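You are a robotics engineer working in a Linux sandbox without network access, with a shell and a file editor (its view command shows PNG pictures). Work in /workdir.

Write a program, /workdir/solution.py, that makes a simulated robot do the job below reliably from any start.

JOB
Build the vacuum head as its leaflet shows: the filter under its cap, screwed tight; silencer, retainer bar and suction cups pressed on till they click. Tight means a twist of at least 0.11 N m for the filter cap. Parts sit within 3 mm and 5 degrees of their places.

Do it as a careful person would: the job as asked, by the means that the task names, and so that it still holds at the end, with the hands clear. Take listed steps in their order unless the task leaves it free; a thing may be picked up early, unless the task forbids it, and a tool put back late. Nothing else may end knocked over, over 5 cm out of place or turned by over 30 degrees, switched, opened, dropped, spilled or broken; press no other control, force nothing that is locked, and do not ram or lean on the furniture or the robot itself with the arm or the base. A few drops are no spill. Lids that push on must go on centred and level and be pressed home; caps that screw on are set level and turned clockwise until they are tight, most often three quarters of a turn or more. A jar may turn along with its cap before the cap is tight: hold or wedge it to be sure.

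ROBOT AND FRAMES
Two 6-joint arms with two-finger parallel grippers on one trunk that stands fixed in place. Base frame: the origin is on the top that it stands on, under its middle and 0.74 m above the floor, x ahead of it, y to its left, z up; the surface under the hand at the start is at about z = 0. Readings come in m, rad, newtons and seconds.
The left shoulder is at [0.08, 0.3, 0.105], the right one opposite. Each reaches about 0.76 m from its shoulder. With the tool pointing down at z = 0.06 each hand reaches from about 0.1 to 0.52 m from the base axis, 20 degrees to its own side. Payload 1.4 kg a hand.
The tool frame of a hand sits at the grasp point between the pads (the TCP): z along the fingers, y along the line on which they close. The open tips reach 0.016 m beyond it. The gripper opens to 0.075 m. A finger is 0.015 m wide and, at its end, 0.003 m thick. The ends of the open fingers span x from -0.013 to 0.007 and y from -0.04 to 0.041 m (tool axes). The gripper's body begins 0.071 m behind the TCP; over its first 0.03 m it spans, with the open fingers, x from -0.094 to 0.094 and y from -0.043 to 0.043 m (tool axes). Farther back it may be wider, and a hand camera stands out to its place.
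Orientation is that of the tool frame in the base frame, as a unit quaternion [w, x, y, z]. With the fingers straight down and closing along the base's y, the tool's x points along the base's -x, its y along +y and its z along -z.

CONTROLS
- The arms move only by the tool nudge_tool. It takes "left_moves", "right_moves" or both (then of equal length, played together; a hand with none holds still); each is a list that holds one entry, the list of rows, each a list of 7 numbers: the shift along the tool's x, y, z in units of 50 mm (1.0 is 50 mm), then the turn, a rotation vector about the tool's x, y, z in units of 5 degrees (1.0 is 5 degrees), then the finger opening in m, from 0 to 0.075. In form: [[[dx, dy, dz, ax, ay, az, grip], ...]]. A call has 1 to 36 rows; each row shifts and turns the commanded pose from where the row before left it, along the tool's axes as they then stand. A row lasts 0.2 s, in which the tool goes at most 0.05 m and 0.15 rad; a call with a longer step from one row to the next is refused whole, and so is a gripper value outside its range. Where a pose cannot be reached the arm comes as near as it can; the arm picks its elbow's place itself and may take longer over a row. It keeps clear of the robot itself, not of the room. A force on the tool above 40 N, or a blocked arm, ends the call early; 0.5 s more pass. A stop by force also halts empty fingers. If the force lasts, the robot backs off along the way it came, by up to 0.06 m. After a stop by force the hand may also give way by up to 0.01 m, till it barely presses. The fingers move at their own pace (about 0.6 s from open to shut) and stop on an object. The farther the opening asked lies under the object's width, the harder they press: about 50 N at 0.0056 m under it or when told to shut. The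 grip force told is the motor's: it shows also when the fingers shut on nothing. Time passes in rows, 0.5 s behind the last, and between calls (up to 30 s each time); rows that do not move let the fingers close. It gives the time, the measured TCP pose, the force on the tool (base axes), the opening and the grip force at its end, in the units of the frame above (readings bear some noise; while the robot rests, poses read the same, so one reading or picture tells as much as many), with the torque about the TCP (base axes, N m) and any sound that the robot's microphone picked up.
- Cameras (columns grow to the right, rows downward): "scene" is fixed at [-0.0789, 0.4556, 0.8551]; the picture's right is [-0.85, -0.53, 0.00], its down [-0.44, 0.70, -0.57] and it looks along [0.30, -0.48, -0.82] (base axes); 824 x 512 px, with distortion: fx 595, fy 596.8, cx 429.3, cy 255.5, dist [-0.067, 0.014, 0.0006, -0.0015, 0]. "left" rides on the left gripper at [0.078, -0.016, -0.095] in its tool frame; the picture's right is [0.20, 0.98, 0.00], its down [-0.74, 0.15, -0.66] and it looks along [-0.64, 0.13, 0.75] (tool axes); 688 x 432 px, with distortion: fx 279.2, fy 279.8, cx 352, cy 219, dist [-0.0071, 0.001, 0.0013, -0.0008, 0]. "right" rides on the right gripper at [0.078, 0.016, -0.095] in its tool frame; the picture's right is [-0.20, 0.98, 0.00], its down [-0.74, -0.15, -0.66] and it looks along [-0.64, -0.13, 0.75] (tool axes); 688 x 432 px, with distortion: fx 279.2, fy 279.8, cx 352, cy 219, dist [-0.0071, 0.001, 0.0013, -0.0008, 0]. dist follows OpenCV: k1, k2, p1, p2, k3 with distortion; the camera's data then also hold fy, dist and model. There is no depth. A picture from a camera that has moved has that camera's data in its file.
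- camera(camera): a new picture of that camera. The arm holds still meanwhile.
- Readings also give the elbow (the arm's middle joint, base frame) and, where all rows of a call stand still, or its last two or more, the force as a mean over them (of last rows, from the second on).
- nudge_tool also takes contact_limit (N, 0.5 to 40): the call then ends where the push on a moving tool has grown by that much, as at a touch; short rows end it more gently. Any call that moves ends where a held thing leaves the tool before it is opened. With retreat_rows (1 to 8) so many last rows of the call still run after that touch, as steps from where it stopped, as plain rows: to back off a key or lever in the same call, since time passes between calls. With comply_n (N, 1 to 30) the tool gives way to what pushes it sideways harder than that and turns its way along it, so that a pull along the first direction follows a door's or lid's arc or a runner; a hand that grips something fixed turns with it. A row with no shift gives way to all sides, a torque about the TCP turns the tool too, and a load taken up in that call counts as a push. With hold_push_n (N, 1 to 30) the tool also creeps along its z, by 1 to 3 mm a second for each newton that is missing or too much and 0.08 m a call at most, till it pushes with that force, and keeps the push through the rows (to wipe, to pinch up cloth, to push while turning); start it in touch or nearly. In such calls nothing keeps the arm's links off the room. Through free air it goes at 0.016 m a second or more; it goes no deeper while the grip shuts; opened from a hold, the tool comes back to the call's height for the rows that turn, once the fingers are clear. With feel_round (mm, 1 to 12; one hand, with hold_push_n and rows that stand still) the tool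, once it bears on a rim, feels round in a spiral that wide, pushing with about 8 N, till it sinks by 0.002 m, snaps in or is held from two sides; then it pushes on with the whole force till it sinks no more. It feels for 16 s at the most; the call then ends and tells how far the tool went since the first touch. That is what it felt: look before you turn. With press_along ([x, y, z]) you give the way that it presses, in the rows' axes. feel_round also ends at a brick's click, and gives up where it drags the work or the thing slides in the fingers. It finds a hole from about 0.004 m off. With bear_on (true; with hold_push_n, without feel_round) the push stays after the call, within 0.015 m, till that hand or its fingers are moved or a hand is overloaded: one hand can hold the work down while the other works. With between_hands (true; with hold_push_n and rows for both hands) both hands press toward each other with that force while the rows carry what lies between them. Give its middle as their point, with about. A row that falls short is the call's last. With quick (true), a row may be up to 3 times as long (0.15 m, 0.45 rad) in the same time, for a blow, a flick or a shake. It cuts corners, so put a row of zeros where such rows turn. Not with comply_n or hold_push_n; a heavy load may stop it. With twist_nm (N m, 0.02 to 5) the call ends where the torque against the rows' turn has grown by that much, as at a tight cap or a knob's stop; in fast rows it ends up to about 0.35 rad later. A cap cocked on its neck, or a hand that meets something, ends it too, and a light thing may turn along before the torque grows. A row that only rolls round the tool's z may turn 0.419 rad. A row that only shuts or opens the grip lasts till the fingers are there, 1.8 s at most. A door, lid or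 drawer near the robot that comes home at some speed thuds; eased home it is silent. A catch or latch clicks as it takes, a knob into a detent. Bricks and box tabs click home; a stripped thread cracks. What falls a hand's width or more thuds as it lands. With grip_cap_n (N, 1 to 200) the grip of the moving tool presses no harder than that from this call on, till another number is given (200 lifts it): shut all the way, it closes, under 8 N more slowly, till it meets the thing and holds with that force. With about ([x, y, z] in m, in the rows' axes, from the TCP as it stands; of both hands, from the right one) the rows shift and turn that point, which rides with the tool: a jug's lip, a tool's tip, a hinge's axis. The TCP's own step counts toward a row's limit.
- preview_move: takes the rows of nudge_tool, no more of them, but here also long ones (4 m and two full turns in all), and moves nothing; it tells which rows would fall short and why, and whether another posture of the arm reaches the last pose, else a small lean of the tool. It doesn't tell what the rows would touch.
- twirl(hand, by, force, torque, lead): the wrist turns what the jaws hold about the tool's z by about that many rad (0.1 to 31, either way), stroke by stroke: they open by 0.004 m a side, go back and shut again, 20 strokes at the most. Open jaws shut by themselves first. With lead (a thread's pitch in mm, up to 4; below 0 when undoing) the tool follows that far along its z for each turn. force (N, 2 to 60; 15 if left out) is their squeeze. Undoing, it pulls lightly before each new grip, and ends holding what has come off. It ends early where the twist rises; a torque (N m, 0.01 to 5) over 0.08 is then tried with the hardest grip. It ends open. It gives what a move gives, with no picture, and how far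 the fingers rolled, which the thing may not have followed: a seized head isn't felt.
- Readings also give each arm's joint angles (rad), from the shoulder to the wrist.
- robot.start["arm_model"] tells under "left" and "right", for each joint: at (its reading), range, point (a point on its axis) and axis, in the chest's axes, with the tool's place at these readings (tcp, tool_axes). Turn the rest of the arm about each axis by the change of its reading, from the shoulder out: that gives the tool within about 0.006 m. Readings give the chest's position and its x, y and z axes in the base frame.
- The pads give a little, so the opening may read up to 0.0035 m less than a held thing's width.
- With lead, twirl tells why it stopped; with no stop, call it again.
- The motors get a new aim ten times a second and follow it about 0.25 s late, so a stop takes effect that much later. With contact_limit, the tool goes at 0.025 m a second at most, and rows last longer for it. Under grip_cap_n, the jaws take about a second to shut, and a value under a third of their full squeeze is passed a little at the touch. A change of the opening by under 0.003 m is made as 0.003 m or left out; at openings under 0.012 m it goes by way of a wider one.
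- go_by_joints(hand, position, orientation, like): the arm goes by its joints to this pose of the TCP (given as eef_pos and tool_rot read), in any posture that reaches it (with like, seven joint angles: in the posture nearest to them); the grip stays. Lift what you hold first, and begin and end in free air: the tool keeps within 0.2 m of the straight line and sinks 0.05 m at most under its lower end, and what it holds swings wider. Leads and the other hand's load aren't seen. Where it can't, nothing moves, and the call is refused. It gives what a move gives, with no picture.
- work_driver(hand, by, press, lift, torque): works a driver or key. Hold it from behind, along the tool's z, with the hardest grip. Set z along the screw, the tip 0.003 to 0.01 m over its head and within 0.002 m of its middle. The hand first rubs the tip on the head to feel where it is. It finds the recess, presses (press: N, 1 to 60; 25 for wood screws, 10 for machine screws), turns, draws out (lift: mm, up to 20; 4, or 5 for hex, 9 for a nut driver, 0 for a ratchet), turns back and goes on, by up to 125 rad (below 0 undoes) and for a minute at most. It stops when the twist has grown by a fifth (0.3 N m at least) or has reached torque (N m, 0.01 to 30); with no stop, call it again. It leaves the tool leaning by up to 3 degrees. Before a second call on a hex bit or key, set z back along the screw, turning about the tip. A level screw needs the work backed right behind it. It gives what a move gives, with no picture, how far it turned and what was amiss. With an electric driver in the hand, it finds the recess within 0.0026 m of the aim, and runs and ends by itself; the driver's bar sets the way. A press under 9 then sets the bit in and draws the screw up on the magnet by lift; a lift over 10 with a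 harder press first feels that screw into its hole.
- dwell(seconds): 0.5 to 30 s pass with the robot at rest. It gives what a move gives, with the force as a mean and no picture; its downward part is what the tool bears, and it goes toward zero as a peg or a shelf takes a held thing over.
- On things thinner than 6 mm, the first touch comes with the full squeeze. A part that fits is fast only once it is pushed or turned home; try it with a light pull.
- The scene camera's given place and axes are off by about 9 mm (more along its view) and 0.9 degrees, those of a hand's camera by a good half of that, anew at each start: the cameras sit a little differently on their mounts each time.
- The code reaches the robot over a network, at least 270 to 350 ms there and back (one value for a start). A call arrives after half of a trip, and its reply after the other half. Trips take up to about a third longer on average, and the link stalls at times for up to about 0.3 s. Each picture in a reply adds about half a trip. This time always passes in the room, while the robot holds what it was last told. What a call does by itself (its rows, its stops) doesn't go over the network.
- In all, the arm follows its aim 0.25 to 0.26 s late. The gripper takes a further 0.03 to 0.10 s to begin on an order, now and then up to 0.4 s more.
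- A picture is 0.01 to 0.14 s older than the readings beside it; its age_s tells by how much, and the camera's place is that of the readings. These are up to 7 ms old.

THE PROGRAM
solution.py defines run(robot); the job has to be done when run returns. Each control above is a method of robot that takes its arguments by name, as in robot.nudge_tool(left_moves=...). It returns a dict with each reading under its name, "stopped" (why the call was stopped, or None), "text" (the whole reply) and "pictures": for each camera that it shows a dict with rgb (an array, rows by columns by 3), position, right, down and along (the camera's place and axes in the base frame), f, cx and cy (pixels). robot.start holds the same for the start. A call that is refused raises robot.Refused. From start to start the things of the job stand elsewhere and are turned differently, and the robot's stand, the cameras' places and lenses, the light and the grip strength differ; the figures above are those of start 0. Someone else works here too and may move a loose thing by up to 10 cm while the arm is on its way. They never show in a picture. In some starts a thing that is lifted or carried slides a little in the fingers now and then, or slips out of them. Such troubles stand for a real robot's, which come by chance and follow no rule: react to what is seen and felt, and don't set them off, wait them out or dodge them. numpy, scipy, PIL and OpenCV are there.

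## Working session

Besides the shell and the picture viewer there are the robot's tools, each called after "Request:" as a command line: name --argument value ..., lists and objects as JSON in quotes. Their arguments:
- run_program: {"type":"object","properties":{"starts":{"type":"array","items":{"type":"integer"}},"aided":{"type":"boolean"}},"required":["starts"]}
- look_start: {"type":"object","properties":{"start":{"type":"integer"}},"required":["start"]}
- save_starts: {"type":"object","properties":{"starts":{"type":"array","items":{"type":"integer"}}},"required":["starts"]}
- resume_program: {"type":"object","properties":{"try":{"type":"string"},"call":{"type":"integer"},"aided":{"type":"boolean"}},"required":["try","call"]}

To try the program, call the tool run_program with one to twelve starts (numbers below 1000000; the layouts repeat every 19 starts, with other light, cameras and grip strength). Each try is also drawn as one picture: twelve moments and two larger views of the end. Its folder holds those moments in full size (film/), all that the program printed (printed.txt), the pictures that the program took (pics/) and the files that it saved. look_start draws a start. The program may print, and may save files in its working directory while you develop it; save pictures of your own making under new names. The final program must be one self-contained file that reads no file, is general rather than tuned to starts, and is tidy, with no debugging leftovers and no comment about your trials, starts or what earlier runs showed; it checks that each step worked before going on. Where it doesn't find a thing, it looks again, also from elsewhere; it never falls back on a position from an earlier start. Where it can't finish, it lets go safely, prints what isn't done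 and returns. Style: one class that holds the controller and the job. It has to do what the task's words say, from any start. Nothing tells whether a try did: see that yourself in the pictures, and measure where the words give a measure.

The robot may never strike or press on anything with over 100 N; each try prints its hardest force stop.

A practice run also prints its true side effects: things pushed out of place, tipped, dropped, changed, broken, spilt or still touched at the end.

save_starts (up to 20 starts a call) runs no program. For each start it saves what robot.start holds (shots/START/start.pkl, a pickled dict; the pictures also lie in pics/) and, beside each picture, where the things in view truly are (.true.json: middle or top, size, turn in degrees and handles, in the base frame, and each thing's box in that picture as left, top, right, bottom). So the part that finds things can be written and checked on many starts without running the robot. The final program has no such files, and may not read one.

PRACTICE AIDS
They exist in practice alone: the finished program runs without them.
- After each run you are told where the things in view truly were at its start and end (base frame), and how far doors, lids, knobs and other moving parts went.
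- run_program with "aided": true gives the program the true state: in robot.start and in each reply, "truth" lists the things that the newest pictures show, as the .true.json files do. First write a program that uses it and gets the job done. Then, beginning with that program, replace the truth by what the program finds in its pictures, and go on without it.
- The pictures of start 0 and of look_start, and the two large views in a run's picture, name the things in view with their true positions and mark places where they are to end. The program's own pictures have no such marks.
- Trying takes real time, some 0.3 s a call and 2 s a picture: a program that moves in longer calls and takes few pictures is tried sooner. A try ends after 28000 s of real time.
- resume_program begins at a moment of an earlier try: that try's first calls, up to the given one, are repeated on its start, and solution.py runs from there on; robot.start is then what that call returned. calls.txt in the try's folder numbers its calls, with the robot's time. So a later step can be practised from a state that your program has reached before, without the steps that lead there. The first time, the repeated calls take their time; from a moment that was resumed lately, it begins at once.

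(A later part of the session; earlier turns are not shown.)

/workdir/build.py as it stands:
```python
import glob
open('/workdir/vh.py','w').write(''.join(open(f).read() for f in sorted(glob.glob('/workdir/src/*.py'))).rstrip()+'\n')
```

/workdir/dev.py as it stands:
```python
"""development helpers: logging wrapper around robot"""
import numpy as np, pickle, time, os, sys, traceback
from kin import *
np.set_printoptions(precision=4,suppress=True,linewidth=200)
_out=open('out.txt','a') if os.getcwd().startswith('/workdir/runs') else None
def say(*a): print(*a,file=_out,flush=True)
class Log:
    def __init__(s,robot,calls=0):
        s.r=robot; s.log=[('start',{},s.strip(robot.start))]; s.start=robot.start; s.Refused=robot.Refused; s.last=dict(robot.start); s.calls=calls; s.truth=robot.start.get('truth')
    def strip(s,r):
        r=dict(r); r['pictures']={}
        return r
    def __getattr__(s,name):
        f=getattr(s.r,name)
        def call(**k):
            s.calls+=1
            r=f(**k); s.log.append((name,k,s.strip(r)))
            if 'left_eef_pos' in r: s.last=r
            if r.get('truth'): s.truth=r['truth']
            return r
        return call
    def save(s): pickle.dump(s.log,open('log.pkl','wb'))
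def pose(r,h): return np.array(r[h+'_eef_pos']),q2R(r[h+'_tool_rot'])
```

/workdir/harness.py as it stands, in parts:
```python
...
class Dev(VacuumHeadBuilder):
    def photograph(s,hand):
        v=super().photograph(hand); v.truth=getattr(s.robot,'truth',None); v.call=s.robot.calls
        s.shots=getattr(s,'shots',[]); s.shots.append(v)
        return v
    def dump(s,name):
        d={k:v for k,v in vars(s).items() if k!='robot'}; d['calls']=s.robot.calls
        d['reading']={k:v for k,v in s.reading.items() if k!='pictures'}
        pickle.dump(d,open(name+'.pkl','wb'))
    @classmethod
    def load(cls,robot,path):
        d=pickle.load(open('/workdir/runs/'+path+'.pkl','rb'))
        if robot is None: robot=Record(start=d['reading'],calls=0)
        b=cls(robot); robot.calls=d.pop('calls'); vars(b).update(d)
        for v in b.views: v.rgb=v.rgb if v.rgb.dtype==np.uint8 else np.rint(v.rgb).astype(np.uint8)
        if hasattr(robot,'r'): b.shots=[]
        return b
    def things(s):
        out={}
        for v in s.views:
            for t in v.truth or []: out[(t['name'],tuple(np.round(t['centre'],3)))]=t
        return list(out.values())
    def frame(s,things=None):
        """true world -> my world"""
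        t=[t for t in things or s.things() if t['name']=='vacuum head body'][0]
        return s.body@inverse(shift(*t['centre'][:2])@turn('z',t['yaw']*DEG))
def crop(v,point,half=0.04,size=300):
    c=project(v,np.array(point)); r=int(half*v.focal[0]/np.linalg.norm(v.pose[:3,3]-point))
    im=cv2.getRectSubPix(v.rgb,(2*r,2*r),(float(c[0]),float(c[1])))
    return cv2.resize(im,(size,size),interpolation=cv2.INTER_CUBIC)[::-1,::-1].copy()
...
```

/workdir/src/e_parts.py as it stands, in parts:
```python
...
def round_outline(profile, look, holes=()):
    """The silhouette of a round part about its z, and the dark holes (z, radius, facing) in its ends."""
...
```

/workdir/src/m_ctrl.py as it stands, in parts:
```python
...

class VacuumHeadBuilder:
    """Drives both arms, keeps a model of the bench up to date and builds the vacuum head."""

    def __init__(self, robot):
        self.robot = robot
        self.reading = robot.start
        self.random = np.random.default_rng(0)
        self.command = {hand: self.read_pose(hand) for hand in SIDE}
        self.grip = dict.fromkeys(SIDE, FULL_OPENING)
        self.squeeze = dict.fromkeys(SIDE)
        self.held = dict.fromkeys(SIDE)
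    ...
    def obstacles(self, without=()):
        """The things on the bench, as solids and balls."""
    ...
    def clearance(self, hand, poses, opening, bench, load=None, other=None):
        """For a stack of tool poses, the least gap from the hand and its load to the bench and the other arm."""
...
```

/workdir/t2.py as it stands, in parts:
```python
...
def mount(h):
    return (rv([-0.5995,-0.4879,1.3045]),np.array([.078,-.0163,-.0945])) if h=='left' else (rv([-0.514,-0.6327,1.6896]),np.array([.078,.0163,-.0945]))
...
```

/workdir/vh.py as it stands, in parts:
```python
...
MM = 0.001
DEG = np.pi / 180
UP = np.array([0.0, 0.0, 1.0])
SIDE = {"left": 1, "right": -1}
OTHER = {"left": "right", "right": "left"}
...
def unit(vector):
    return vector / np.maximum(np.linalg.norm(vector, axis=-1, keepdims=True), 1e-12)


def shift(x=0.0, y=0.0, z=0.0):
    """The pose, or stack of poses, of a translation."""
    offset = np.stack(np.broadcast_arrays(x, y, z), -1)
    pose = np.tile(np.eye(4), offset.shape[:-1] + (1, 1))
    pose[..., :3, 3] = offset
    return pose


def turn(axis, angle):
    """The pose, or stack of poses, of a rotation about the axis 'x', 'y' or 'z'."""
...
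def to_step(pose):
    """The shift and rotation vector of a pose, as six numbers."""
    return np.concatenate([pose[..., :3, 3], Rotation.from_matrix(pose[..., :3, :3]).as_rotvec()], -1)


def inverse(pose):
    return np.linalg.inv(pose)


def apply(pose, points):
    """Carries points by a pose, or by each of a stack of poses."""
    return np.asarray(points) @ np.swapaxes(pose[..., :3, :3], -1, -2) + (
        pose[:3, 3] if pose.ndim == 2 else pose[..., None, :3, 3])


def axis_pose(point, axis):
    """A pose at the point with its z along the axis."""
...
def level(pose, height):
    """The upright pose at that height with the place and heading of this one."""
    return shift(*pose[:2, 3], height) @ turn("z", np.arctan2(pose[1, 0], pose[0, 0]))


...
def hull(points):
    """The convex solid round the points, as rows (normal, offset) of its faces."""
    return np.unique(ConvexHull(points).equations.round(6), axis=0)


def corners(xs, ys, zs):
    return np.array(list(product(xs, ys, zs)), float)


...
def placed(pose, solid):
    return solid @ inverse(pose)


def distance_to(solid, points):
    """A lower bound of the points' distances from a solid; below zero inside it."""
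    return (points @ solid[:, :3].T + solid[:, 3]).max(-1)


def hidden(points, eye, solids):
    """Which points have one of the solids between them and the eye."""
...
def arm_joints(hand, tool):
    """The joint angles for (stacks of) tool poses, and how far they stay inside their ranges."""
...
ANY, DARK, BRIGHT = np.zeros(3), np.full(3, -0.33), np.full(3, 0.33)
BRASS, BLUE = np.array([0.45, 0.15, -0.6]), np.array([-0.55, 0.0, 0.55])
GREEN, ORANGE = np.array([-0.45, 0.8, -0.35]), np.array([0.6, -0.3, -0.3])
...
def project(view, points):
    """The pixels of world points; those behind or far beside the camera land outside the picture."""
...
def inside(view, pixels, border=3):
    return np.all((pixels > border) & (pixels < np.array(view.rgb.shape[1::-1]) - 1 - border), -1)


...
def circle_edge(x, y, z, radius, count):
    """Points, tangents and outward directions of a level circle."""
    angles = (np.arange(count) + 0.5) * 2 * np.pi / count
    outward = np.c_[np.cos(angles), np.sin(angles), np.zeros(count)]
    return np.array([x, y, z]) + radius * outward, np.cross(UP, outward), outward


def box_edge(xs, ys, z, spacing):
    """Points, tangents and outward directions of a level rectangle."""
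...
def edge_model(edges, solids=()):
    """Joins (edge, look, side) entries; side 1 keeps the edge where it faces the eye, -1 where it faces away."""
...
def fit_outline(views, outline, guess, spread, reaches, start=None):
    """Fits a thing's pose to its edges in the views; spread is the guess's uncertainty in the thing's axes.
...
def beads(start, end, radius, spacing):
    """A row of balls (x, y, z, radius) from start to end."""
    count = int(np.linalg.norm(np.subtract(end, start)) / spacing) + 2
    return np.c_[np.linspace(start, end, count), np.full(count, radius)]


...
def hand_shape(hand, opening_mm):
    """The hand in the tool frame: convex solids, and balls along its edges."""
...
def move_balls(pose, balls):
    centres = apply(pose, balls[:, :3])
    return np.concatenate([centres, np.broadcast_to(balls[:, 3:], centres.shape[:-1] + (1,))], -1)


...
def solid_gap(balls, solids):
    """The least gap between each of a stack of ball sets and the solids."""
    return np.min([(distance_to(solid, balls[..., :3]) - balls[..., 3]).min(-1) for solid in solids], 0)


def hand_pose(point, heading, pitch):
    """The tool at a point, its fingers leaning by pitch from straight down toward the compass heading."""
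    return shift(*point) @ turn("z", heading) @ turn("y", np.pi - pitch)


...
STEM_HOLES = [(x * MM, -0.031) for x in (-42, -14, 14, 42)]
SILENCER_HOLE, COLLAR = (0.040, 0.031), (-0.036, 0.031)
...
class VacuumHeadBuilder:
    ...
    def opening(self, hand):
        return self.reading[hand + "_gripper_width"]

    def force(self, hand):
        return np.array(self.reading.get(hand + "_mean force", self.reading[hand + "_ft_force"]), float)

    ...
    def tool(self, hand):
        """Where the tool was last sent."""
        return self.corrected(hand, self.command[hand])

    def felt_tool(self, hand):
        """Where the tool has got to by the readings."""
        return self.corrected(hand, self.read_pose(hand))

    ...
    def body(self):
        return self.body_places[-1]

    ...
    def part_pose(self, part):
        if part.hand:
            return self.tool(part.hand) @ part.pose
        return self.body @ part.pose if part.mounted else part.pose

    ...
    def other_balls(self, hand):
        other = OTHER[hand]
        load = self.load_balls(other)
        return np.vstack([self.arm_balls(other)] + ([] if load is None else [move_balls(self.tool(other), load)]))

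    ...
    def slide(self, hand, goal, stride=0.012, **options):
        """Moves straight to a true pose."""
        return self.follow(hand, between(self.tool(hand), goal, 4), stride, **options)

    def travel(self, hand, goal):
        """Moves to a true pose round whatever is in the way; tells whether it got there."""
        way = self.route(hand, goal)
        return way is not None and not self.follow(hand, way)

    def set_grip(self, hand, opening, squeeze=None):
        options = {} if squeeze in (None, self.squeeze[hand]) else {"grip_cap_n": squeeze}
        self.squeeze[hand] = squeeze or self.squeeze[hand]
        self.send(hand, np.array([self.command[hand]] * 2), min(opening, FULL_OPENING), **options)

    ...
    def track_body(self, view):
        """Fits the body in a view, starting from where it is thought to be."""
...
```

View /workdir/tmp/m.png

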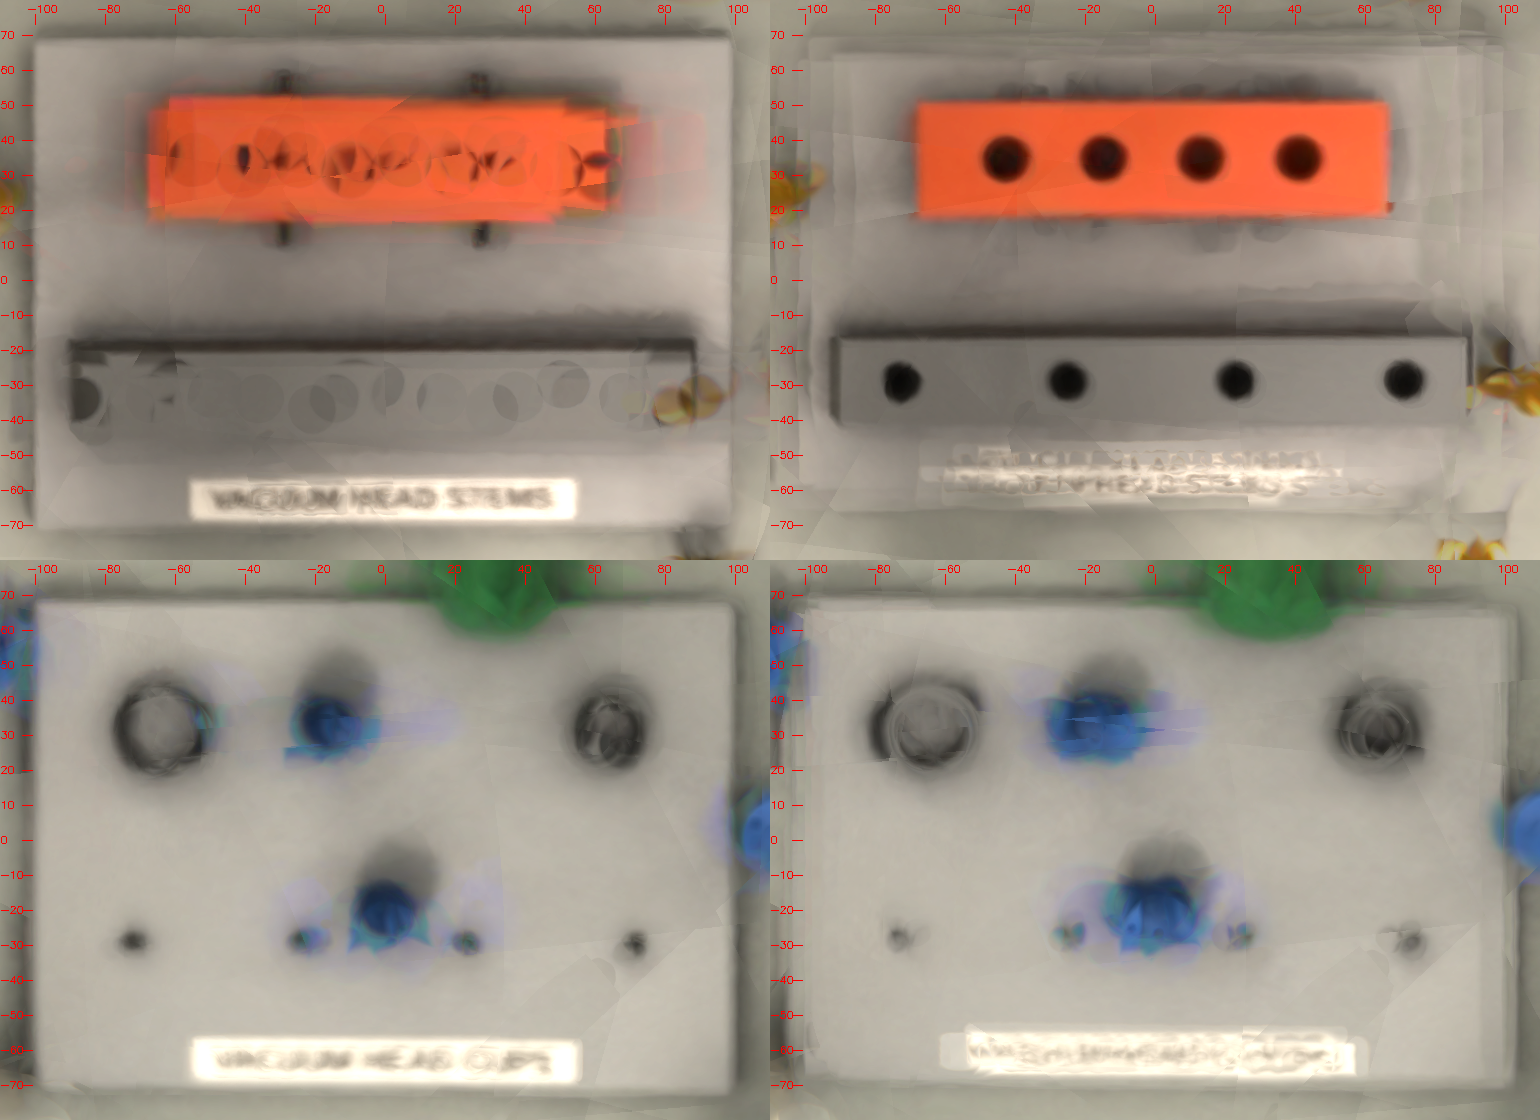

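```bash
cd /workdir; head -3 runs/008_start0/calls.txt; tail -2 runs/008_start0/calls.txt
cat >> src/e_parts.py <<'EOF'

def ring_balls(radius, z, x=0.0, y=0.0):
    points = circle_edge(x, y, z, radius, int(radius / 0.001) + 3)[0]
    return np.c_[points, np.zeros(len(points))]


def grasp_table(candidates, balls):
    """Keeps the (tool pose, width, contact line) candidates in which the pads hold enough of the part."""
    kept = []
    for pose, width, (start, end) in candidates:
        solids = hand_shape("left", round(width / MM)).solids
        line = apply(inverse(pose), np.linspace(start, end, 60)) + [0, width / 2 + MM, 0]
        overlap = np.mean(distance_to(solids[0], line) < 0) * np.linalg.norm(np.subtract(end, start))
        if overlap > 0.0075 and solid_gap(move_balls(inverse(pose), balls), solids) > -0.0008:
            kept.append((pose, width, min(overlap, 0.018)))
    poses, widths, overlaps = (np.array(column) for column in zip(*kept))
    return Record(poses=poses, widths=widths, overlaps=overlaps)


def round_kind(name, look, profile, zones, holes=(), two_ended=False):
    """A round part with z from its lower end; zones (low, high, radius) may be gripped. All in mm."""
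    profile, zones = np.array(profile) * MM, np.array(zones) * MM
    length = profile[-1, 0]
    heights = np.arange(0.004, length, 0.005)
    radii = np.min([np.interp(heights + offset, *profile.T) for offset in (-0.002, 0, 0.002)], 0)
    balls = np.vstack([np.c_[np.outer(heights, UP), np.min([radii, heights, length - heights], 0)],
                       *[ring_balls(radius, z) for z, radius in profile[[0, profile[:, 1].argmax(), -1]]]])
    candidates = [(hand_pose(height * UP, 0.0, tilt * DEG) @ shift(0.001, 0, -depth), 2 * radius, (low * UP, high * UP))
                  for (low, high, radius), tilt, depth in product(zones, range(-165, 181, 15), (0.003, 0.0105))
                  for height in np.arange(low + 0.002, high, 0.004)]
    return Record(name=name, look=look, length=length, radius=profile[:, 1].max(), profile=profile, balls=balls,
                  outline=round_outline(profile, look, [(z * MM, r * MM, facing) for z, r, facing in holes]),
                  grasps=grasp_table(candidates, balls), turns=turn("z", np.arange(24) * 15 * DEG),
                  round=True, two_ended=two_ended)


def bar_kind():
    xs, ys, length = (-0.067, 0.067), (-0.016, 0.016), 0.011
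    balls = np.vstack([beads((-0.063, y, z), (0.063, y, z), 0.004, 0.009) for y in (-0.012, 0, 0.012)
                       for z in (0.004, 0.007)])
    candidates = [(hand_pose((x, 0, 0.005), 0.0, tilt * DEG) @ shift(0.001, 0, -depth), 0.032,
                   ((xs[0], 0, 0.006), (xs[1], 0, 0.006)))
                  for x, tilt, depth in product(np.arange(-4, 5) * 0.014, range(-45, 46, 15), (0.007, 0.0105))]
    outline = edge_model([(box_edge(xs, ys, length, 0.004), ORANGE, -1), (box_edge(xs, ys, 0.0, 0.004), ORANGE, 1),
                          *[(circle_edge(x, 0, length, 0.0066, 14), DARK, 0) for x, _ in STEM_HOLES]])
    return Record(name="retainer bar", look=ORANGE, length=length, radius=0.069, balls=balls, outline=outline,
                  grasps=grasp_table(candidates, balls), turns=turn("z", np.array([0, np.pi])),
                  round=False, two_ended=True)


FILTER = round_kind("filter", BRIGHT, [(0, 8), (1, 9), (33, 9), (34, 8)], [(1, 33, 9)], two_ended=True)
CAP = round_kind("filter cap", GREEN, [(0, 16.6), (38.2, 16.6), (41, 13.8)], [(0, 38, 16.6)], [(0, 13, -1)])
SILENCER = round_kind("silencer", DARK, [(0, 4.7), (1, 5.7), (11, 5.7), (11, 9.5), (43.4, 9.5), (44.9, 8)],
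                      [(11, 43, 9.7), (0, 11, 5.7)])
STEM = round_kind("stem", BRASS, [(0, 4.1), (0.8, 4.9), (15, 4.9), (15, 8.5), (17.6, 8.5), (17.6, 6), (43.9, 6),
                                  (45.4, 4.8), (45.4, 3.5), (51.6, 3.5), (52.9, 2.5)], [(18, 44, 6), (1, 15, 4.9)])
CUP = round_kind("suction cup", BLUE, [(0, 8.1), (9.6, 8.1), (11.8, 10.3), (14.4, 8.1), (16.9, 10.3), (19.4, 8.1),
                                       (24, 10.6)], [(11, 24, 10.4), (0, 10, 8.1)])
BAR = bar_kind()

RACK = corners([-0.09, 0.09], [-0.04, -0.016], [0, 0.026])
SLAB = hull(corners([-0.1, 0.1], [-0.07, 0.07], [-0.01, 0.008]))
STEM_BOARD = Record(solids=[SLAB, hull(RACK)],
                    balls=np.vstack([beads((x, 0.012, 0.011), (x, 0.058, 0.011), 0.0035, 0.006) for x in (-0.028, 0.028)]))
CUP_BOARD = Record(solids=[SLAB], balls=np.vstack(
    [ring_balls(0.012, 0.012, -0.064, 0.032) + [0, 0, 0, 0.003], [[0.064, 0.032, 0.01, 0.01]],
     ring_balls(0.008, 0.018, 0.064, 0.032) + [0, 0, 0, 0.0025],
     [[x, -0.028, 0.012, 0.0035] for x in (-0.072, -0.024, 0.024, 0.072)]]))

EOF
cat > src/p_plan.py <<'EOF'
    # ------------------------------------------------------------ choosing grasps

    def grasp_scores(self, hand, part, pose, rise, room, grasps=None):
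        """Rates the tool at each (turn, grasp) of a part with this pose, which is also raised by rise.

        Gives the tool poses and their scores, which are minus infinity where the hand does not reach or
        does not fit with its fingers open by room.
        """
        grasps = grasps or part.kind.grasps
        tools = pose @ part.kind.turns[:, None] @ grasps.poses
        stations = np.array([tools, tools @ shift(z=-STAND_OFF), shift(z=rise) @ tools])
        slack, gaps = np.full(tools.shape[:2], -1.0), np.full(tools.shape[:2], -1.0)
        likely = (np.abs(tools[..., 2, 1]) < 0.2) & (tools[..., 2, 2] < -0.2)
        likely[likely] = arm_joints(hand, stations[:, likely])[1].min(0) > -0.12
        if likely.any():
            slack[likely] = self.slack(hand, stations[:, likely]).min(0)
        bench = self.obstacles([part])
        for width in np.unique(grasps.widths):
            chosen = (slack > 0.015) & (grasps.widths == width)
            for station in stations[:2]:
                if chosen.any():
                    found = self.clearance(hand, station[chosen], width + room, bench)
                    gaps[chosen] = np.where(gaps[chosen] < 0, found, np.minimum(gaps[chosen], found))
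                    chosen &= gaps > 0.001
        scores = (np.minimum(gaps, 0.006) / 0.004 + np.minimum(slack, 0.15) / 0.15 + grasps.overlaps / 0.01
                  + 1.5 * -tools[..., 2, 2] - 3 * np.abs(tools[..., 2, 1]))
        return tools, np.where(gaps > 0.001, scores, -np.inf)

EOF
python3 - <<'EOF'
p='/workdir/src/m_ctrl.py'; s=open(p).read()
s=s.replace('''

class VacuumHeadBuilder:''','''
STAND_OFF = 0.035


class VacuumHeadBuilder:''')
open(p,'w').write(s)
p='/workdir/harness.py'; s=open(p).read()
s=s.replace('''def crop(''','''    def from_truth(s):
        F=s.frame(); s.parts=[]; s.boards=[]; s.cloth=[]
        for t in s.things():
            T=F@shift(*t['centre'])@turn('z',t['yaw']*DEG); n=t['name']
            if n in KINDS:
                k=KINDS[n]; P=T@turn('x',t['tilt']*DEG)@shift(z=-k.length/2)
                if k.round:
                    vs=[v for v in s.views if inside(v,project(v,T[:3,3]),12) and not hidden(T[None,:3,3],v.pose[:3,3],v.blockers)[0] and np.linalg.norm(v.pose[:3,3]-T[:3,3])<0.33]
                    st=[P] if t['tilt'] in(0,180) else [T@turn('z',a*DEG)@turn('x',t['tilt']*DEG)@shift(z=-k.length/2) for a in range(0,360,15)]
                    P=max((fit_outline(vs[:6],k.outline,p,[.004]*3+[.1,.1,.001],(8,6,4,3,2,2)) for p in st),key=lambda f:f.quality).pose
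                    P=axis_pose(P[:3,3],P[:3,2])
                s.parts.append(Record(kind=k,pose=P,hand=None,mounted=False))
            elif 'board' in n: s.boards.append(Record(kind=STEM_BOARD if 'stem' in n else CUP_BOARD,pose=level(T,0)))
            elif 'shirt' in n: s.cloth.append(placed(shift(*T[:2,3]),hull(corners([-.13,.13],[-.095,.095],[0,.025]))))
KINDS={'cup stem':STEM,'air filter':FILTER,'suction cup':CUP,'filter cap':CAP,'silencer':SILENCER,'retainer bar':BAR}
import copyreg
class _P(pickle.Pickler):
    def persistent_id(s,o):
        if isinstance(o,Record):
            for n in ('STEM','FILTER','CUP','CAP','SILENCER','BAR','STEM_BOARD','CUP_BOARD'):
                if o is getattr(vh,n): return n
class _U(pickle.Unpickler):
    def persistent_load(s,n): return getattr(vh,n)
def crop(''').replace("pickle.dump(d,open(name+'.pkl','wb'))","f=open(name+'.pkl','wb'); _P(f).dump(d); f.close()").replace("pickle.load(open('/workdir/runs/'+path+'.pkl','rb'))","_U(open('/workdir/runs/'+path+'.pkl','rb')).load()")
open(p,'w').write(s)
EOF
python3 build.py; cat > t12.py <<'EOF'
import time; t0=time.time()
from harness import *
print('import',time.time()-t0,[(k.name,len(k.grasps.poses),len(k.balls)) for k in KINDS.values()])
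b=Dev.load(None,'007_start0/survey'); b.from_truth(); b.leaflets=np.array([[-0.85,0,0.53,0.85*0.47]])
for p in b.parts:
    for h in SIDE:
        t0=time.time(); T,S=b.grasp_scores(h,p,p.pose,0.03,0.012)
        if np.isfinite(S).any():
            a,g=np.unravel_index(S.argmax(),S.shape); G=p.kind.grasps.poses[g]
            print(p.kind.name,p.pose[:3,3],p.pose[:3,2],h,np.isfinite(S).sum(),'%.2f'%S.max(),G[:3,3]*1000,G[:3,2],'%.1fs'%(time.time()-t0))
EOF
python3 t12.py
```

```text
1 1.5 s nudge_tool
2 3.2 s nudge_tool
3 4.5 s nudge_tool
146 345.3 s nudge_tool
147 345.6 s camera
import 0.6421012878417969 [('stem', 189, 33), ('filter', 382, 40), ('suction cup', 215, 41), ('filter cap', 432, 62), ('silencer', 382, 39), ('retainer bar', 123, 96)]Traceback (most recent call last):
  File "/workdir/t12.py", line 4, in <module>
    b=Dev.load(None,'007_start0/survey'); b.from_truth(); b.leaflets=np.array([[-0.85,0,0.53,0.85*0.47]])
                                          ~~~~~~~~~~~~^^
  File "/workdir/harness.py", line 35, in from_truth
    T=F@shift(*t['centre'])@turn('z',t['yaw']*DEG); n=t['name']
                                     ~^^^^^^^
KeyError: 'yaw'
```

```bash
cd /workdir; sed -i "s/T=F@shift(\*t\['centre'\])@turn('z',t\['yaw'\]\*DEG); n=/T=F@shift(*t['centre'])@turn('z',t.get('yaw',0)*DEG); n=/" harness.py; python3 t12.py
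```

```text
import 0.6019983291625977 [('stem', 189, 33), ('filter', 382, 40), ('suction cup', 215, 41), ('filter cap', 432, 62), ('silencer', 382, 39), ('retainer bar', 123, 96)]
stem [0.1424 0.1674 0.0019] [0.0004 0.007  1.    ] left 617 5.80 [-1.  0. 31.] [ 0.  0. -1.] 0.7s
stem [0.1424 0.1674 0.0019] [0.0004 0.007  1.    ] right 354 5.75 [-1.7424  0.     30.639 ] [ 0.2588  0.     -0.9659] 0.4s
stem [0.2464 0.3756 0.0012] [ 0.012  -0.0124  0.9999] left 897 5.80 [-1.  0. 31.] [ 0.  0. -1.] 0.8s
stem [0.317  0.1881 0.001 ] [-0.0116 -0.0046  0.9999] left 776 5.80 [-1.  0. 31.] [ 0.  0. -1.] 0.7s
stem [0.317  0.1881 0.001 ] [-0.0116 -0.0046  0.9999] right 48 5.58 [-2.366   0.     34.0981] [ 0.5    0.    -0.866] 0.2s
stem [0.1966 0.1417 0.0008] [ 0.004  -0.0028  1.    ] left 698 5.80 [-1.  0. 31.] [ 0.  0. -1.] 0.7s
stem [0.1966 0.1417 0.0008] [ 0.004  -0.0028  1.    ] right 352 5.76 [-1.   0.  30.5] [ 0.  0. -1.] 0.5s
filter [ 0.1608 -0.1052  0.0017] [-0.0397 -0.0427  0.9983] left 409 5.79 [-1.  0. 30.] [ 0.  0. -1.] 0.7s
filter [ 0.1608 -0.1052  0.0017] [-0.0397 -0.0427  0.9983] right 627 5.79 [-1.  0. 30.] [ 0.  0. -1.] 0.8s
retainer bar [0.2607 0.2614 0.0145] [0. 0. 1.] left 114 5.79 [-57.    0.   15.5] [ 0.  0. -1.] 0.1s
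retainer bar [0.2607 0.2614 0.0145] [0. 0. 1.] right 8 5.04 [-8.1317  0.     11.7175] [ 0.7071  0.     -0.7071] 0.0s
suction cup [ 0.2425 -0.3322 -0.0006] [-0.0325 -0.0228  0.9992] right 232 5.16 [-1.7424  0.     23.639 ] [ 0.2588  0.     -0.9659] 0.4s
suction cup [ 0.2858 -0.1    -0.0003] [-0.0063  0.0011  1.    ] left 116 5.23 [-1.7424  0.     23.639 ] [ 0.2588  0.     -0.9659] 0.3s
suction cup [ 0.2858 -0.1    -0.0003] [-0.0063  0.0011  1.    ] right 199 5.23 [-0.1895  0.     24.1566] [-0.2588  0.     -0.9659] 0.4s
suction cup [ 0.2153 -0.2184  0.0063] [0.0035 0.0044 1.    ] left 76 5.09 [-2.366   0.     23.0981] [ 0.5    0.    -0.866] 0.1s
suction cup [ 0.2153 -0.2184  0.0063] [0.0035 0.0044 1.    ] right 376 5.30 [-1.  0. 24.] [ 0.  0. -1.] 0.5s
suction cup [ 0.2691 -0.201   0.0082] [ 0.0012 -0.0107  0.9999] left 56 5.10 [-2.366   0.     23.0981] [ 0.5    0.    -0.866] 0.1s
suction cup [ 0.2691 -0.201   0.0082] [ 0.0012 -0.0107  0.9999] right 405 5.30 [-1.  0. 24.] [ 0.  0. -1.] 0.5s
filter cap [ 0.3367 -0.2507  0.016 ] [-0.9581  0.0664  0.2787] right 82 5.80 [ 2.639   0.     15.7424] [-0.9659  0.     -0.2588] 0.1s
silencer [ 0.3402 -0.1657  0.0104] [ 0.3671 -0.9301 -0.0154] left 7 4.68 [-8.5933  0.     18.884 ] [0.866 0.    0.5  ] 0.0s
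silencer [ 0.3402 -0.1657  0.0104] [ 0.3671 -0.9301 -0.0154] right 63 5.23 [10.5  0.  22. ] [-1.  0. -0.] 0.1s
```

```bash
cd /workdir; cat > exp.py <<'EOF'
from harness import *
def rep(b,hand,tag=''):
    r=b.reading; T=b.felt_tool(hand); C=b.tool(hand); p=b.held[hand]
    rel=apply(inverse(b.body),(T@p.pose)[:3,3] if p else T[:3,3])*1000
    extra=[l for l in r['text'].splitlines() if not any(l.startswith(k) for k in ('time','left_','right_','chest'))]
    say('#%d'%b.robot.calls,tag,'at',rel.round(1),'cmd-felt',((C-T)[:3,3]*1000).round(1),'F',r[hand+'_ft_force'],r.get(hand+'_mean force',''),'T',r[hand+'_ft_torque'],'w',r[hand+'_gripper_width'],r[hand+'_gripper_force'],'t',r['time'],'|',r['stopped'],extra)
def truth_of(b,name,near):
    F=b.frame(b.things()); best=None
    for t in b.robot.truth or []:
        if t['name']==name:
            p=apply(F,t['centre'])
            if best is None or np.linalg.norm(p-near)<np.linalg.norm(best[0]-near): best=(p,t)
    if best: say('   truth',name,(apply(inverse(b.body),best[0])*1000).round(1),{k:v for k,v in best[1].items() if k not in('name','box','size')})
NAME={k.name:n for n,k in KINDS.items()}
def shot(b,hand,part):
    v=b.photograph(hand); truth_of(b,NAME[part.kind.name],b.part_pose(part)[:3,3]); return v
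def part_of(b,kind,near=None):
    ps=[p for p in b.parts if p.kind is kind and not p.mounted]
    return ps[0] if near is None else min(ps,key=lambda p:np.linalg.norm(p.pose[:2,3]-near))
def refit(b,part,views):
    f=fit_outline(views,part.kind.outline,part.pose,[.003]*3+[.03,.03,.001 if part.kind.round else .05],(6,4,3,2,2))
    say('   refit',(to_step(inverse(part.pose)@f.pose)*[1000,1000,1000,57,57,57]).round(1),'q %.2f'%f.quality,f.count); return f
def pick(b,hand,part,a,g,squeeze=20,room=0.012):
    G=part.kind.turns[a]@part.kind.grasps.poses[g]; w=part.kind.grasps.widths[g]
    say('pick',part.kind.name,hand,'G',(part.kind.grasps.poses[g][:3,3]*1000).round(1),'tilt %.0f'%np.degrees(np.arctan2(part.kind.grasps.poses[g][0,2],-part.kind.grasps.poses[g][2,2])))
    if b.grip[hand]<0.07: b.set_grip(hand,0.075)
    assert b.travel(hand,part.pose@G@shift(z=-0.06))
    v=shot(b,hand,part); f=refit(b,part,[v])
    if f.quality>0.5: part.pose=f.pose
    b.set_grip(hand,w+room)
    b.slide(hand,part.pose@G@shift(z=-0.02),0.02,rest=0); b.slide(hand,part.pose@G,0.008); rep(b,hand,'down')
    b.set_grip(hand,0,squeeze); rep(b,hand,'shut')
    part.pose=inverse(b.felt_tool(hand))@part.pose; part.hand=hand; b.held[hand]=part
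    b.slide(hand,shift(z=0.03)@b.tool(hand)); rep(b,hand,'up')
def inhand(b,hand,part,v):
    f=fit_outline([v],part.kind.outline,v.tool@part.pose,[.002]*3+[.03,.03,.001 if part.kind.round else .03],(6,4,3,2,2))
    new=inverse(v.tool)@f.pose; say('   inhand',((new-part.pose)[:3,3]*1000).round(1),'axis',(new-part.pose)[:3,2].round(3),'q %.2f'%f.quality,f.count); return new
def watch(b,hand,point,avoid=None):
    bench=b.obstacles(); other=b.other_balls(hand); o=OTHER[hand]; To=b.tool(o)
    C=np.array([hand_pose(point,h*DEG,pi*DEG)@shift(-0.02,0,-d) for h,pi,d in product(range(-180,180,15),(15,30,45,60),(0.06,0.09,0.12,0.15))])
    C=C[b.slack(hand,C)>0.04]; C=C[b.clearance(hand,C,0.075,bench,other=other)>0.025]
    eye=(C@b.mount[hand])[:,:3,3]; sol=[placed(To,s) for s in hand_shape(o,20).solids]
    free=np.array([not hidden(np.array([point]),e,sol)[0] for e in eye])
    sc=-np.linalg.norm(eye-point,axis=1)*8+np.abs(unit(eye-point)@To[:3,1])+2*free
    return b.travel(hand,C[sc.argmax()])
def over(b,hand,part,goal,rise,a,g):
    """carry to rise above the goal, correct by own picture"""
    T=goal@part.kind.turns[a]@part.kind.grasps.poses[g]
    assert b.travel(hand,shift(z=rise+0.012)@T)
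    return T
def aim(b,hand,part,goal_body,rise,off=(0,0)):
    v=shot(b,hand,part); fb=b.track_body(v); say('   body',(to_step(inverse(b.body)@fb.pose)*[1000,1000,1000,57,57,57]).round(1),'q %.2f'%fb.quality,fb.count)
    new=inhand(b,hand,part,v)
    goal=(fb.pose if fb.quality>0.6 else b.body)@goal_body; now=v.tool@part.pose
    d=goal[:3,3]+rise*UP+np.r_[off,0]-now[:3,3]; b.slide(hand,shift(*d)@b.tool(hand),0.008); rep(b,hand,'aimed')
def release(b,hand,part,w,goal_body=None):
    b.set_grip(hand,w+0.008); rep(b,hand,'open')
    part.pose=goal_body; part.mounted=True; part.hand=None; b.held[hand]=None
    b.slide(hand,b.tool(hand)@shift(z=-0.04)); rep(b,hand,'back')
def best(b,hand,part,goal,rise,mask=None):
    Tp,Sp=b.grasp_scores(hand,part,part.pose,0.03,0.012); Tq,Sq=b.grasp_scores(hand,part,goal,rise,0.006)
    S=Sp.max(0)+Sq.max(0)
    if mask is not None: S=np.where(mask,S,-np.inf)
    g=S.argmax(); say('best',S[g]); assert np.isfinite(S[g]); return Sp[:,g].argmax(),Sq[:,g].argmax(),g
def down(b,hand,d,stride=0.002,tag='',**k):
    s=b.slide(hand,shift(z=-d)@b.tool(hand),stride,rest=0 if k else 2,**k); rep(b,hand,'down %.1f %s %s'%(d*1000,k,tag)); return s
def session(robot,src,f,name='s'):
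    robot=Log(robot); b=Dev.load(robot,src)
    if not b.parts: b.from_truth(); b.leaflets=np.array([[-0.85,0,0.53,0.85*0.47]])
    try: f(b)
    except Exception: say(traceback.format_exc())
    say('calls',robot.calls); b.dump(name); robot.save()
EOF
cat > solution.py <<'EOF'
import sys; sys.path.insert(0,'/workdir')
from exp import *
def f(b):
    h='right'; p=part_of(b,FILTER); p.pose=shift(*p.pose[:2,3])
    gb=shift(*COLLAR,0.065); a,q,g=best(b,h,p,b.body@gb,0.025)
    pick(b,h,p,a,g,15); over(b,h,p,b.body@gb,0.014,q,g)
    watch(b,'left',apply(b.body,[*COLLAR,0.08])); aim(b,h,p,gb,0.016); shot(b,h,p); shot(b,'left',p)
    say(b.reading['text'])
    for i in range(8):
        down(b,h,0.003)
        if b.force(h)[2]>8: break
    shot(b,'left',p)
    release(b,h,p,0.018,gb); shot(b,h,p); shot(b,'left',p)
def run(robot): session(robot,'007_start0/survey',f)
EOF
```

```text
(no output)
```

Request:
resume_program --try "007_start0" --call 82 --aided true

```text
start 0: the program ran to its end; ended at 199 s after 21 calls; force stops 0; side effects: none; picture: runs/009_start0/film.png
truly, at the start (base frame, m): vacuum head body middle [0.314, 0.008, 0.039], turned -6.0 degrees; cup stem middle [0.156, 0.168, 0.027], turned -162.0 degrees; cup stem middle [0.264, 0.373, 0.027], turned -146.0 degrees; cup stem middle [0.209, 0.141, 0.027], turned 53.0 degrees; air filter middle [0.166, -0.107, 0.017], turned 59.0 degrees; retainer bar middle [0.275, 0.26, 0.02], turned -90.0 degrees; suction cup middle [0.246, -0.334, 0.012], turned 97.0 degrees; suction cup middle [0.293, -0.102, 0.012], turned -73.0 degrees; suction cup middle [0.221, -0.22, 0.02], turned -141.0 degrees; suction cup middle [0.274, -0.203, 0.02], turned 91.0 degrees; filter cap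 middle [0.321, -0.252, 0.022], turned -3.0 degrees; silencer middle [0.354, -0.19, 0.01], turned -161.0 degrees; stem board middle [0.24, 0.26, 0.013], turned -90.0 degrees; box leaflet middle [0.571, -0.412, 0.133], turned -90.0 degrees; cup board middle [0.24, -0.22, 0.01], turned -90.0 degrees; backup pack leaflet middle [0.571, 0.452, 0.133], turned -90.0 degrees
truly, at the end (base frame, m): vacuum head body middle [0.314, 0.008, 0.039], turned -6.0 degrees; cup stem middle [0.264, 0.373, 0.027], turned -146.0 degrees; cup stem middle [0.33, 0.185, 0.027], turned 172.0 degrees; air filter middle [0.281, 0.042, 0.082], turned 54.0 degrees; retainer bar middle [0.275, 0.26, 0.02], turned -90.0 degrees; suction cup middle [0.246, -0.334, 0.012], turned 97.0 degrees; suction cup middle [0.293, -0.102, 0.012], turned -73.0 degrees; suction cup middle [0.221, -0.22, 0.02], turned -141.0 degrees; suction cup middle [0.274, -0.203, 0.02], turned 91.0 degrees; filter cap middle [0.321, -0.252, 0.022], turned -3.0 degrees; silencer middle [0.354, -0.19, 0.01], turned -161.0 degrees; stem board middle [0.24, 0.26, 0.013], turned -90.0 degrees; cup board middle [0.24, -0.22, 0.01], turned -90.0 degrees; vacuum head leaflet middle [0.571, 0.02, 0.133], turned -90.0 degrees; yellow t-shirt middle [0.265, 0.519, 0.011], its own corners (two of the hem, then the upper outer ends) [[0.385, 0.543, 0.013], [0.383, 0.478, 0.009], [0.297, 0.449, 0.009], [0.298, 0.592, 0.011]], the middle of its top edge [0.39, 0.522, 0.008], 27% lying open; backup pack leaflet middle [0.571, 0.452, 0.133], turned -90.0 degrees
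```

```bash
cd /workdir; cat runs/009*/out.txt
```

```text
best 10.843032831658547
pick filter right G [-1.7  0.  33.6] tilt 15
   truth air filter [-135.2 -129.8   17. ] {'centre': [0.166, -0.107, 0.017], 'yaw': 59.0, 'tilt': 0, 'foot_top_z': [0.0, 0.034]}
   refit [ 0.8 -2.1 -0.6 -0.  -0.5  0. ] q 1.00 67
#87 down at [-135.2 -129.9   33. ] cmd-felt [0.  0.6 0.1] F [0.4, 0.4, 0.9]  T [0.04, -0.03, -0.03] w 0.0296 0.1 t 173.9 | None ["right joints allow a turn about the tool's z of: [0.873, -3.491]"]
#88 shut at [-134.9 -130.3   33.1] cmd-felt [-0.2  1.  -0. ] F [0.8, 1.3, 0.7] [0.14, 0.42, 0.16] T [0.0, 0.02, 0.01] w 0.017 10.3 t 176.1 | None ["right joints allow a turn about the tool's z of: [0.873, -3.491]"]
#89 up at [-133.6 -129.7   28.5] cmd-felt [0.3 1.4 0.8] F [-0.3, 0.2, -0.8]  T [0.0, 0.0, -0.01] w 0.017 10.1 t 177.8 | None ["right joints allow a turn about the tool's z of: [0.873, -3.491]"]
   truth air filter [-39.4  30.1 109. ] {'centre': [0.278, 0.042, 0.109], 'yaw': 70.0, 'tilt': 1, 'foot_top_z': [0.092, 0.126]}
   body [ 2.6 -0.6  0.4 -0.1 -0.1 -0.2] q 0.83 280
   inhand [-0.1 -1.  -0.6] axis [-0.004 -0.005  0.001] q 0.40 45
#93 aimed at [-31.9  31.1  81.4] cmd-felt [-0.5  0.4 -1.2] F [-0.2, 1.2, 0.5]  T [-0.01, -0.01, -0.02] w 0.017 10.1 t 187.7 | None ["right joints allow a turn about the tool's z of: [1.222, -2.967]"]
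   truth air filter [-34.3  29.6  99. ] {'centre': [0.283, 0.041, 0.099], 'yaw': 69.0, 'tilt': 1, 'foot_top_z': [0.081, 0.116]}
   truth air filter [-34.3  29.6  99. ] {'centre': [0.283, 0.041, 0.099], 'yaw': 69.0, 'tilt': 1, 'foot_top_z': [0.081, 0.116]}
time: 187.7
left_eef_pos: [0.2503, 0.1566, 0.1823]
left_tool_rot: [0.414, 0.53, 0.676, -0.302]
left_ft_force: [0.0, -0.6, -0.1]
left_ft_torque: [0.01, 0.04, 0.02]
left_gripper_width: 0.0751
left_gripper_force: 0.0
left_joint angles: [0.15, -0.639, 0.0, 2.283, 0.845, 0.642, -0.845]
left_elbow: [-0.076, 0.3211, 0.317]
right_eef_pos: [0.2843, 0.0373, 0.1172]
right_tool_rot: [0.117, -0.086, 0.989, 0.017]
right_ft_force: [-0.2, 1.2, 0.5]
right_ft_torque: [-0.01, -0.01, -0.02]
right_gripper_width: 0.017
right_gripper_force: 10.1
right_joint angles: [0.974, 0.478, 0.0, 1.243, 1.243, 1.731, 0.787]
right_elbow: [0.1401, -0.1831, 0.3389]
right joints allow a turn about the tool's z of: [1.222, -2.967]
chest position: [-0.0001, 0.0001, 0.105]
chest axes: [[1.0, 0.0, 0.0], [0.0, 1.0, 0.0], [0.0, 0.0, 1.0]]
#96 down 3.0 {}  at [-32.6  30.5  77.4] cmd-felt [ 0.3  0.9 -0.3] F [-0.7, 0.4, 0.4] [0.05, 0.26, 0.47] T [0.0, 0.02, 0.01] w 0.017 10.1 t 190.4 | None ["right joints allow a turn about the tool's z of: [1.222, -2.967]"]
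#97 down 3.0 {}  at [-32.5  30.5  76.5] cmd-felt [ 0.3  1.  -2.3] F [1.4, 0.9, 5.4] [0.61, 0.95, 4.65] T [-0.02, 0.0, -0.01] w 0.017 10.3 t 192.1 | None ["right joints allow a turn about the tool's z of: [1.222, -2.967]"]
#98 down 3.0 {}  at [-32.5  30.9  75.5] cmd-felt [ 0.3  0.8 -4.3] F [-0.3, 0.7, 10.0] [0.02, 0.6, 9.7] T [-0.06, -0.03, 0.01] w 0.017 9.9 t 193.8 | None ["right joints allow a turn about the tool's z of: [1.222, -2.967]"]
   truth air filter [-34.2  28.6  94. ] {'centre': [0.283, 0.04, 0.094], 'yaw': 69.0, 'tilt': 0, 'foot_top_z': [0.077, 0.111]}
#100 open at [-32.7  31.   75.8] cmd-felt [ 0.5  0.8 -4.6] F [0.7, 0.5, 0.8] [0.63, 0.98, 0.64] T [0.02, 0.02, -0.03] w 0.0263 0.0 t 196.2 | None ["right joints allow a turn about the tool's z of: [1.222, -2.967]"]
#101 back at [-43.1  26.5 141.5] cmd-felt [-0.5  0.9  2. ] F [0.6, -0.1, -1.0]  T [0.01, 0.02, 0.0] w 0.0263 0.1 t 198.0 | None ["right joints allow a turn about the tool's z of: [1.222, -2.967]"]
   truth air filter [-36.4  30.4  82. ] {'centre': [0.281, 0.042, 0.082], 'yaw': 54.0, 'tilt': 0, 'foot_top_z': [0.065, 0.099]}
   truth air filter [-36.4  30.4  82. ] {'centre': [0.281, 0.042, 0.082], 'yaw': 54.0, 'tilt': 0, 'foot_top_z': [0.065, 0.099]}
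calls 103
```

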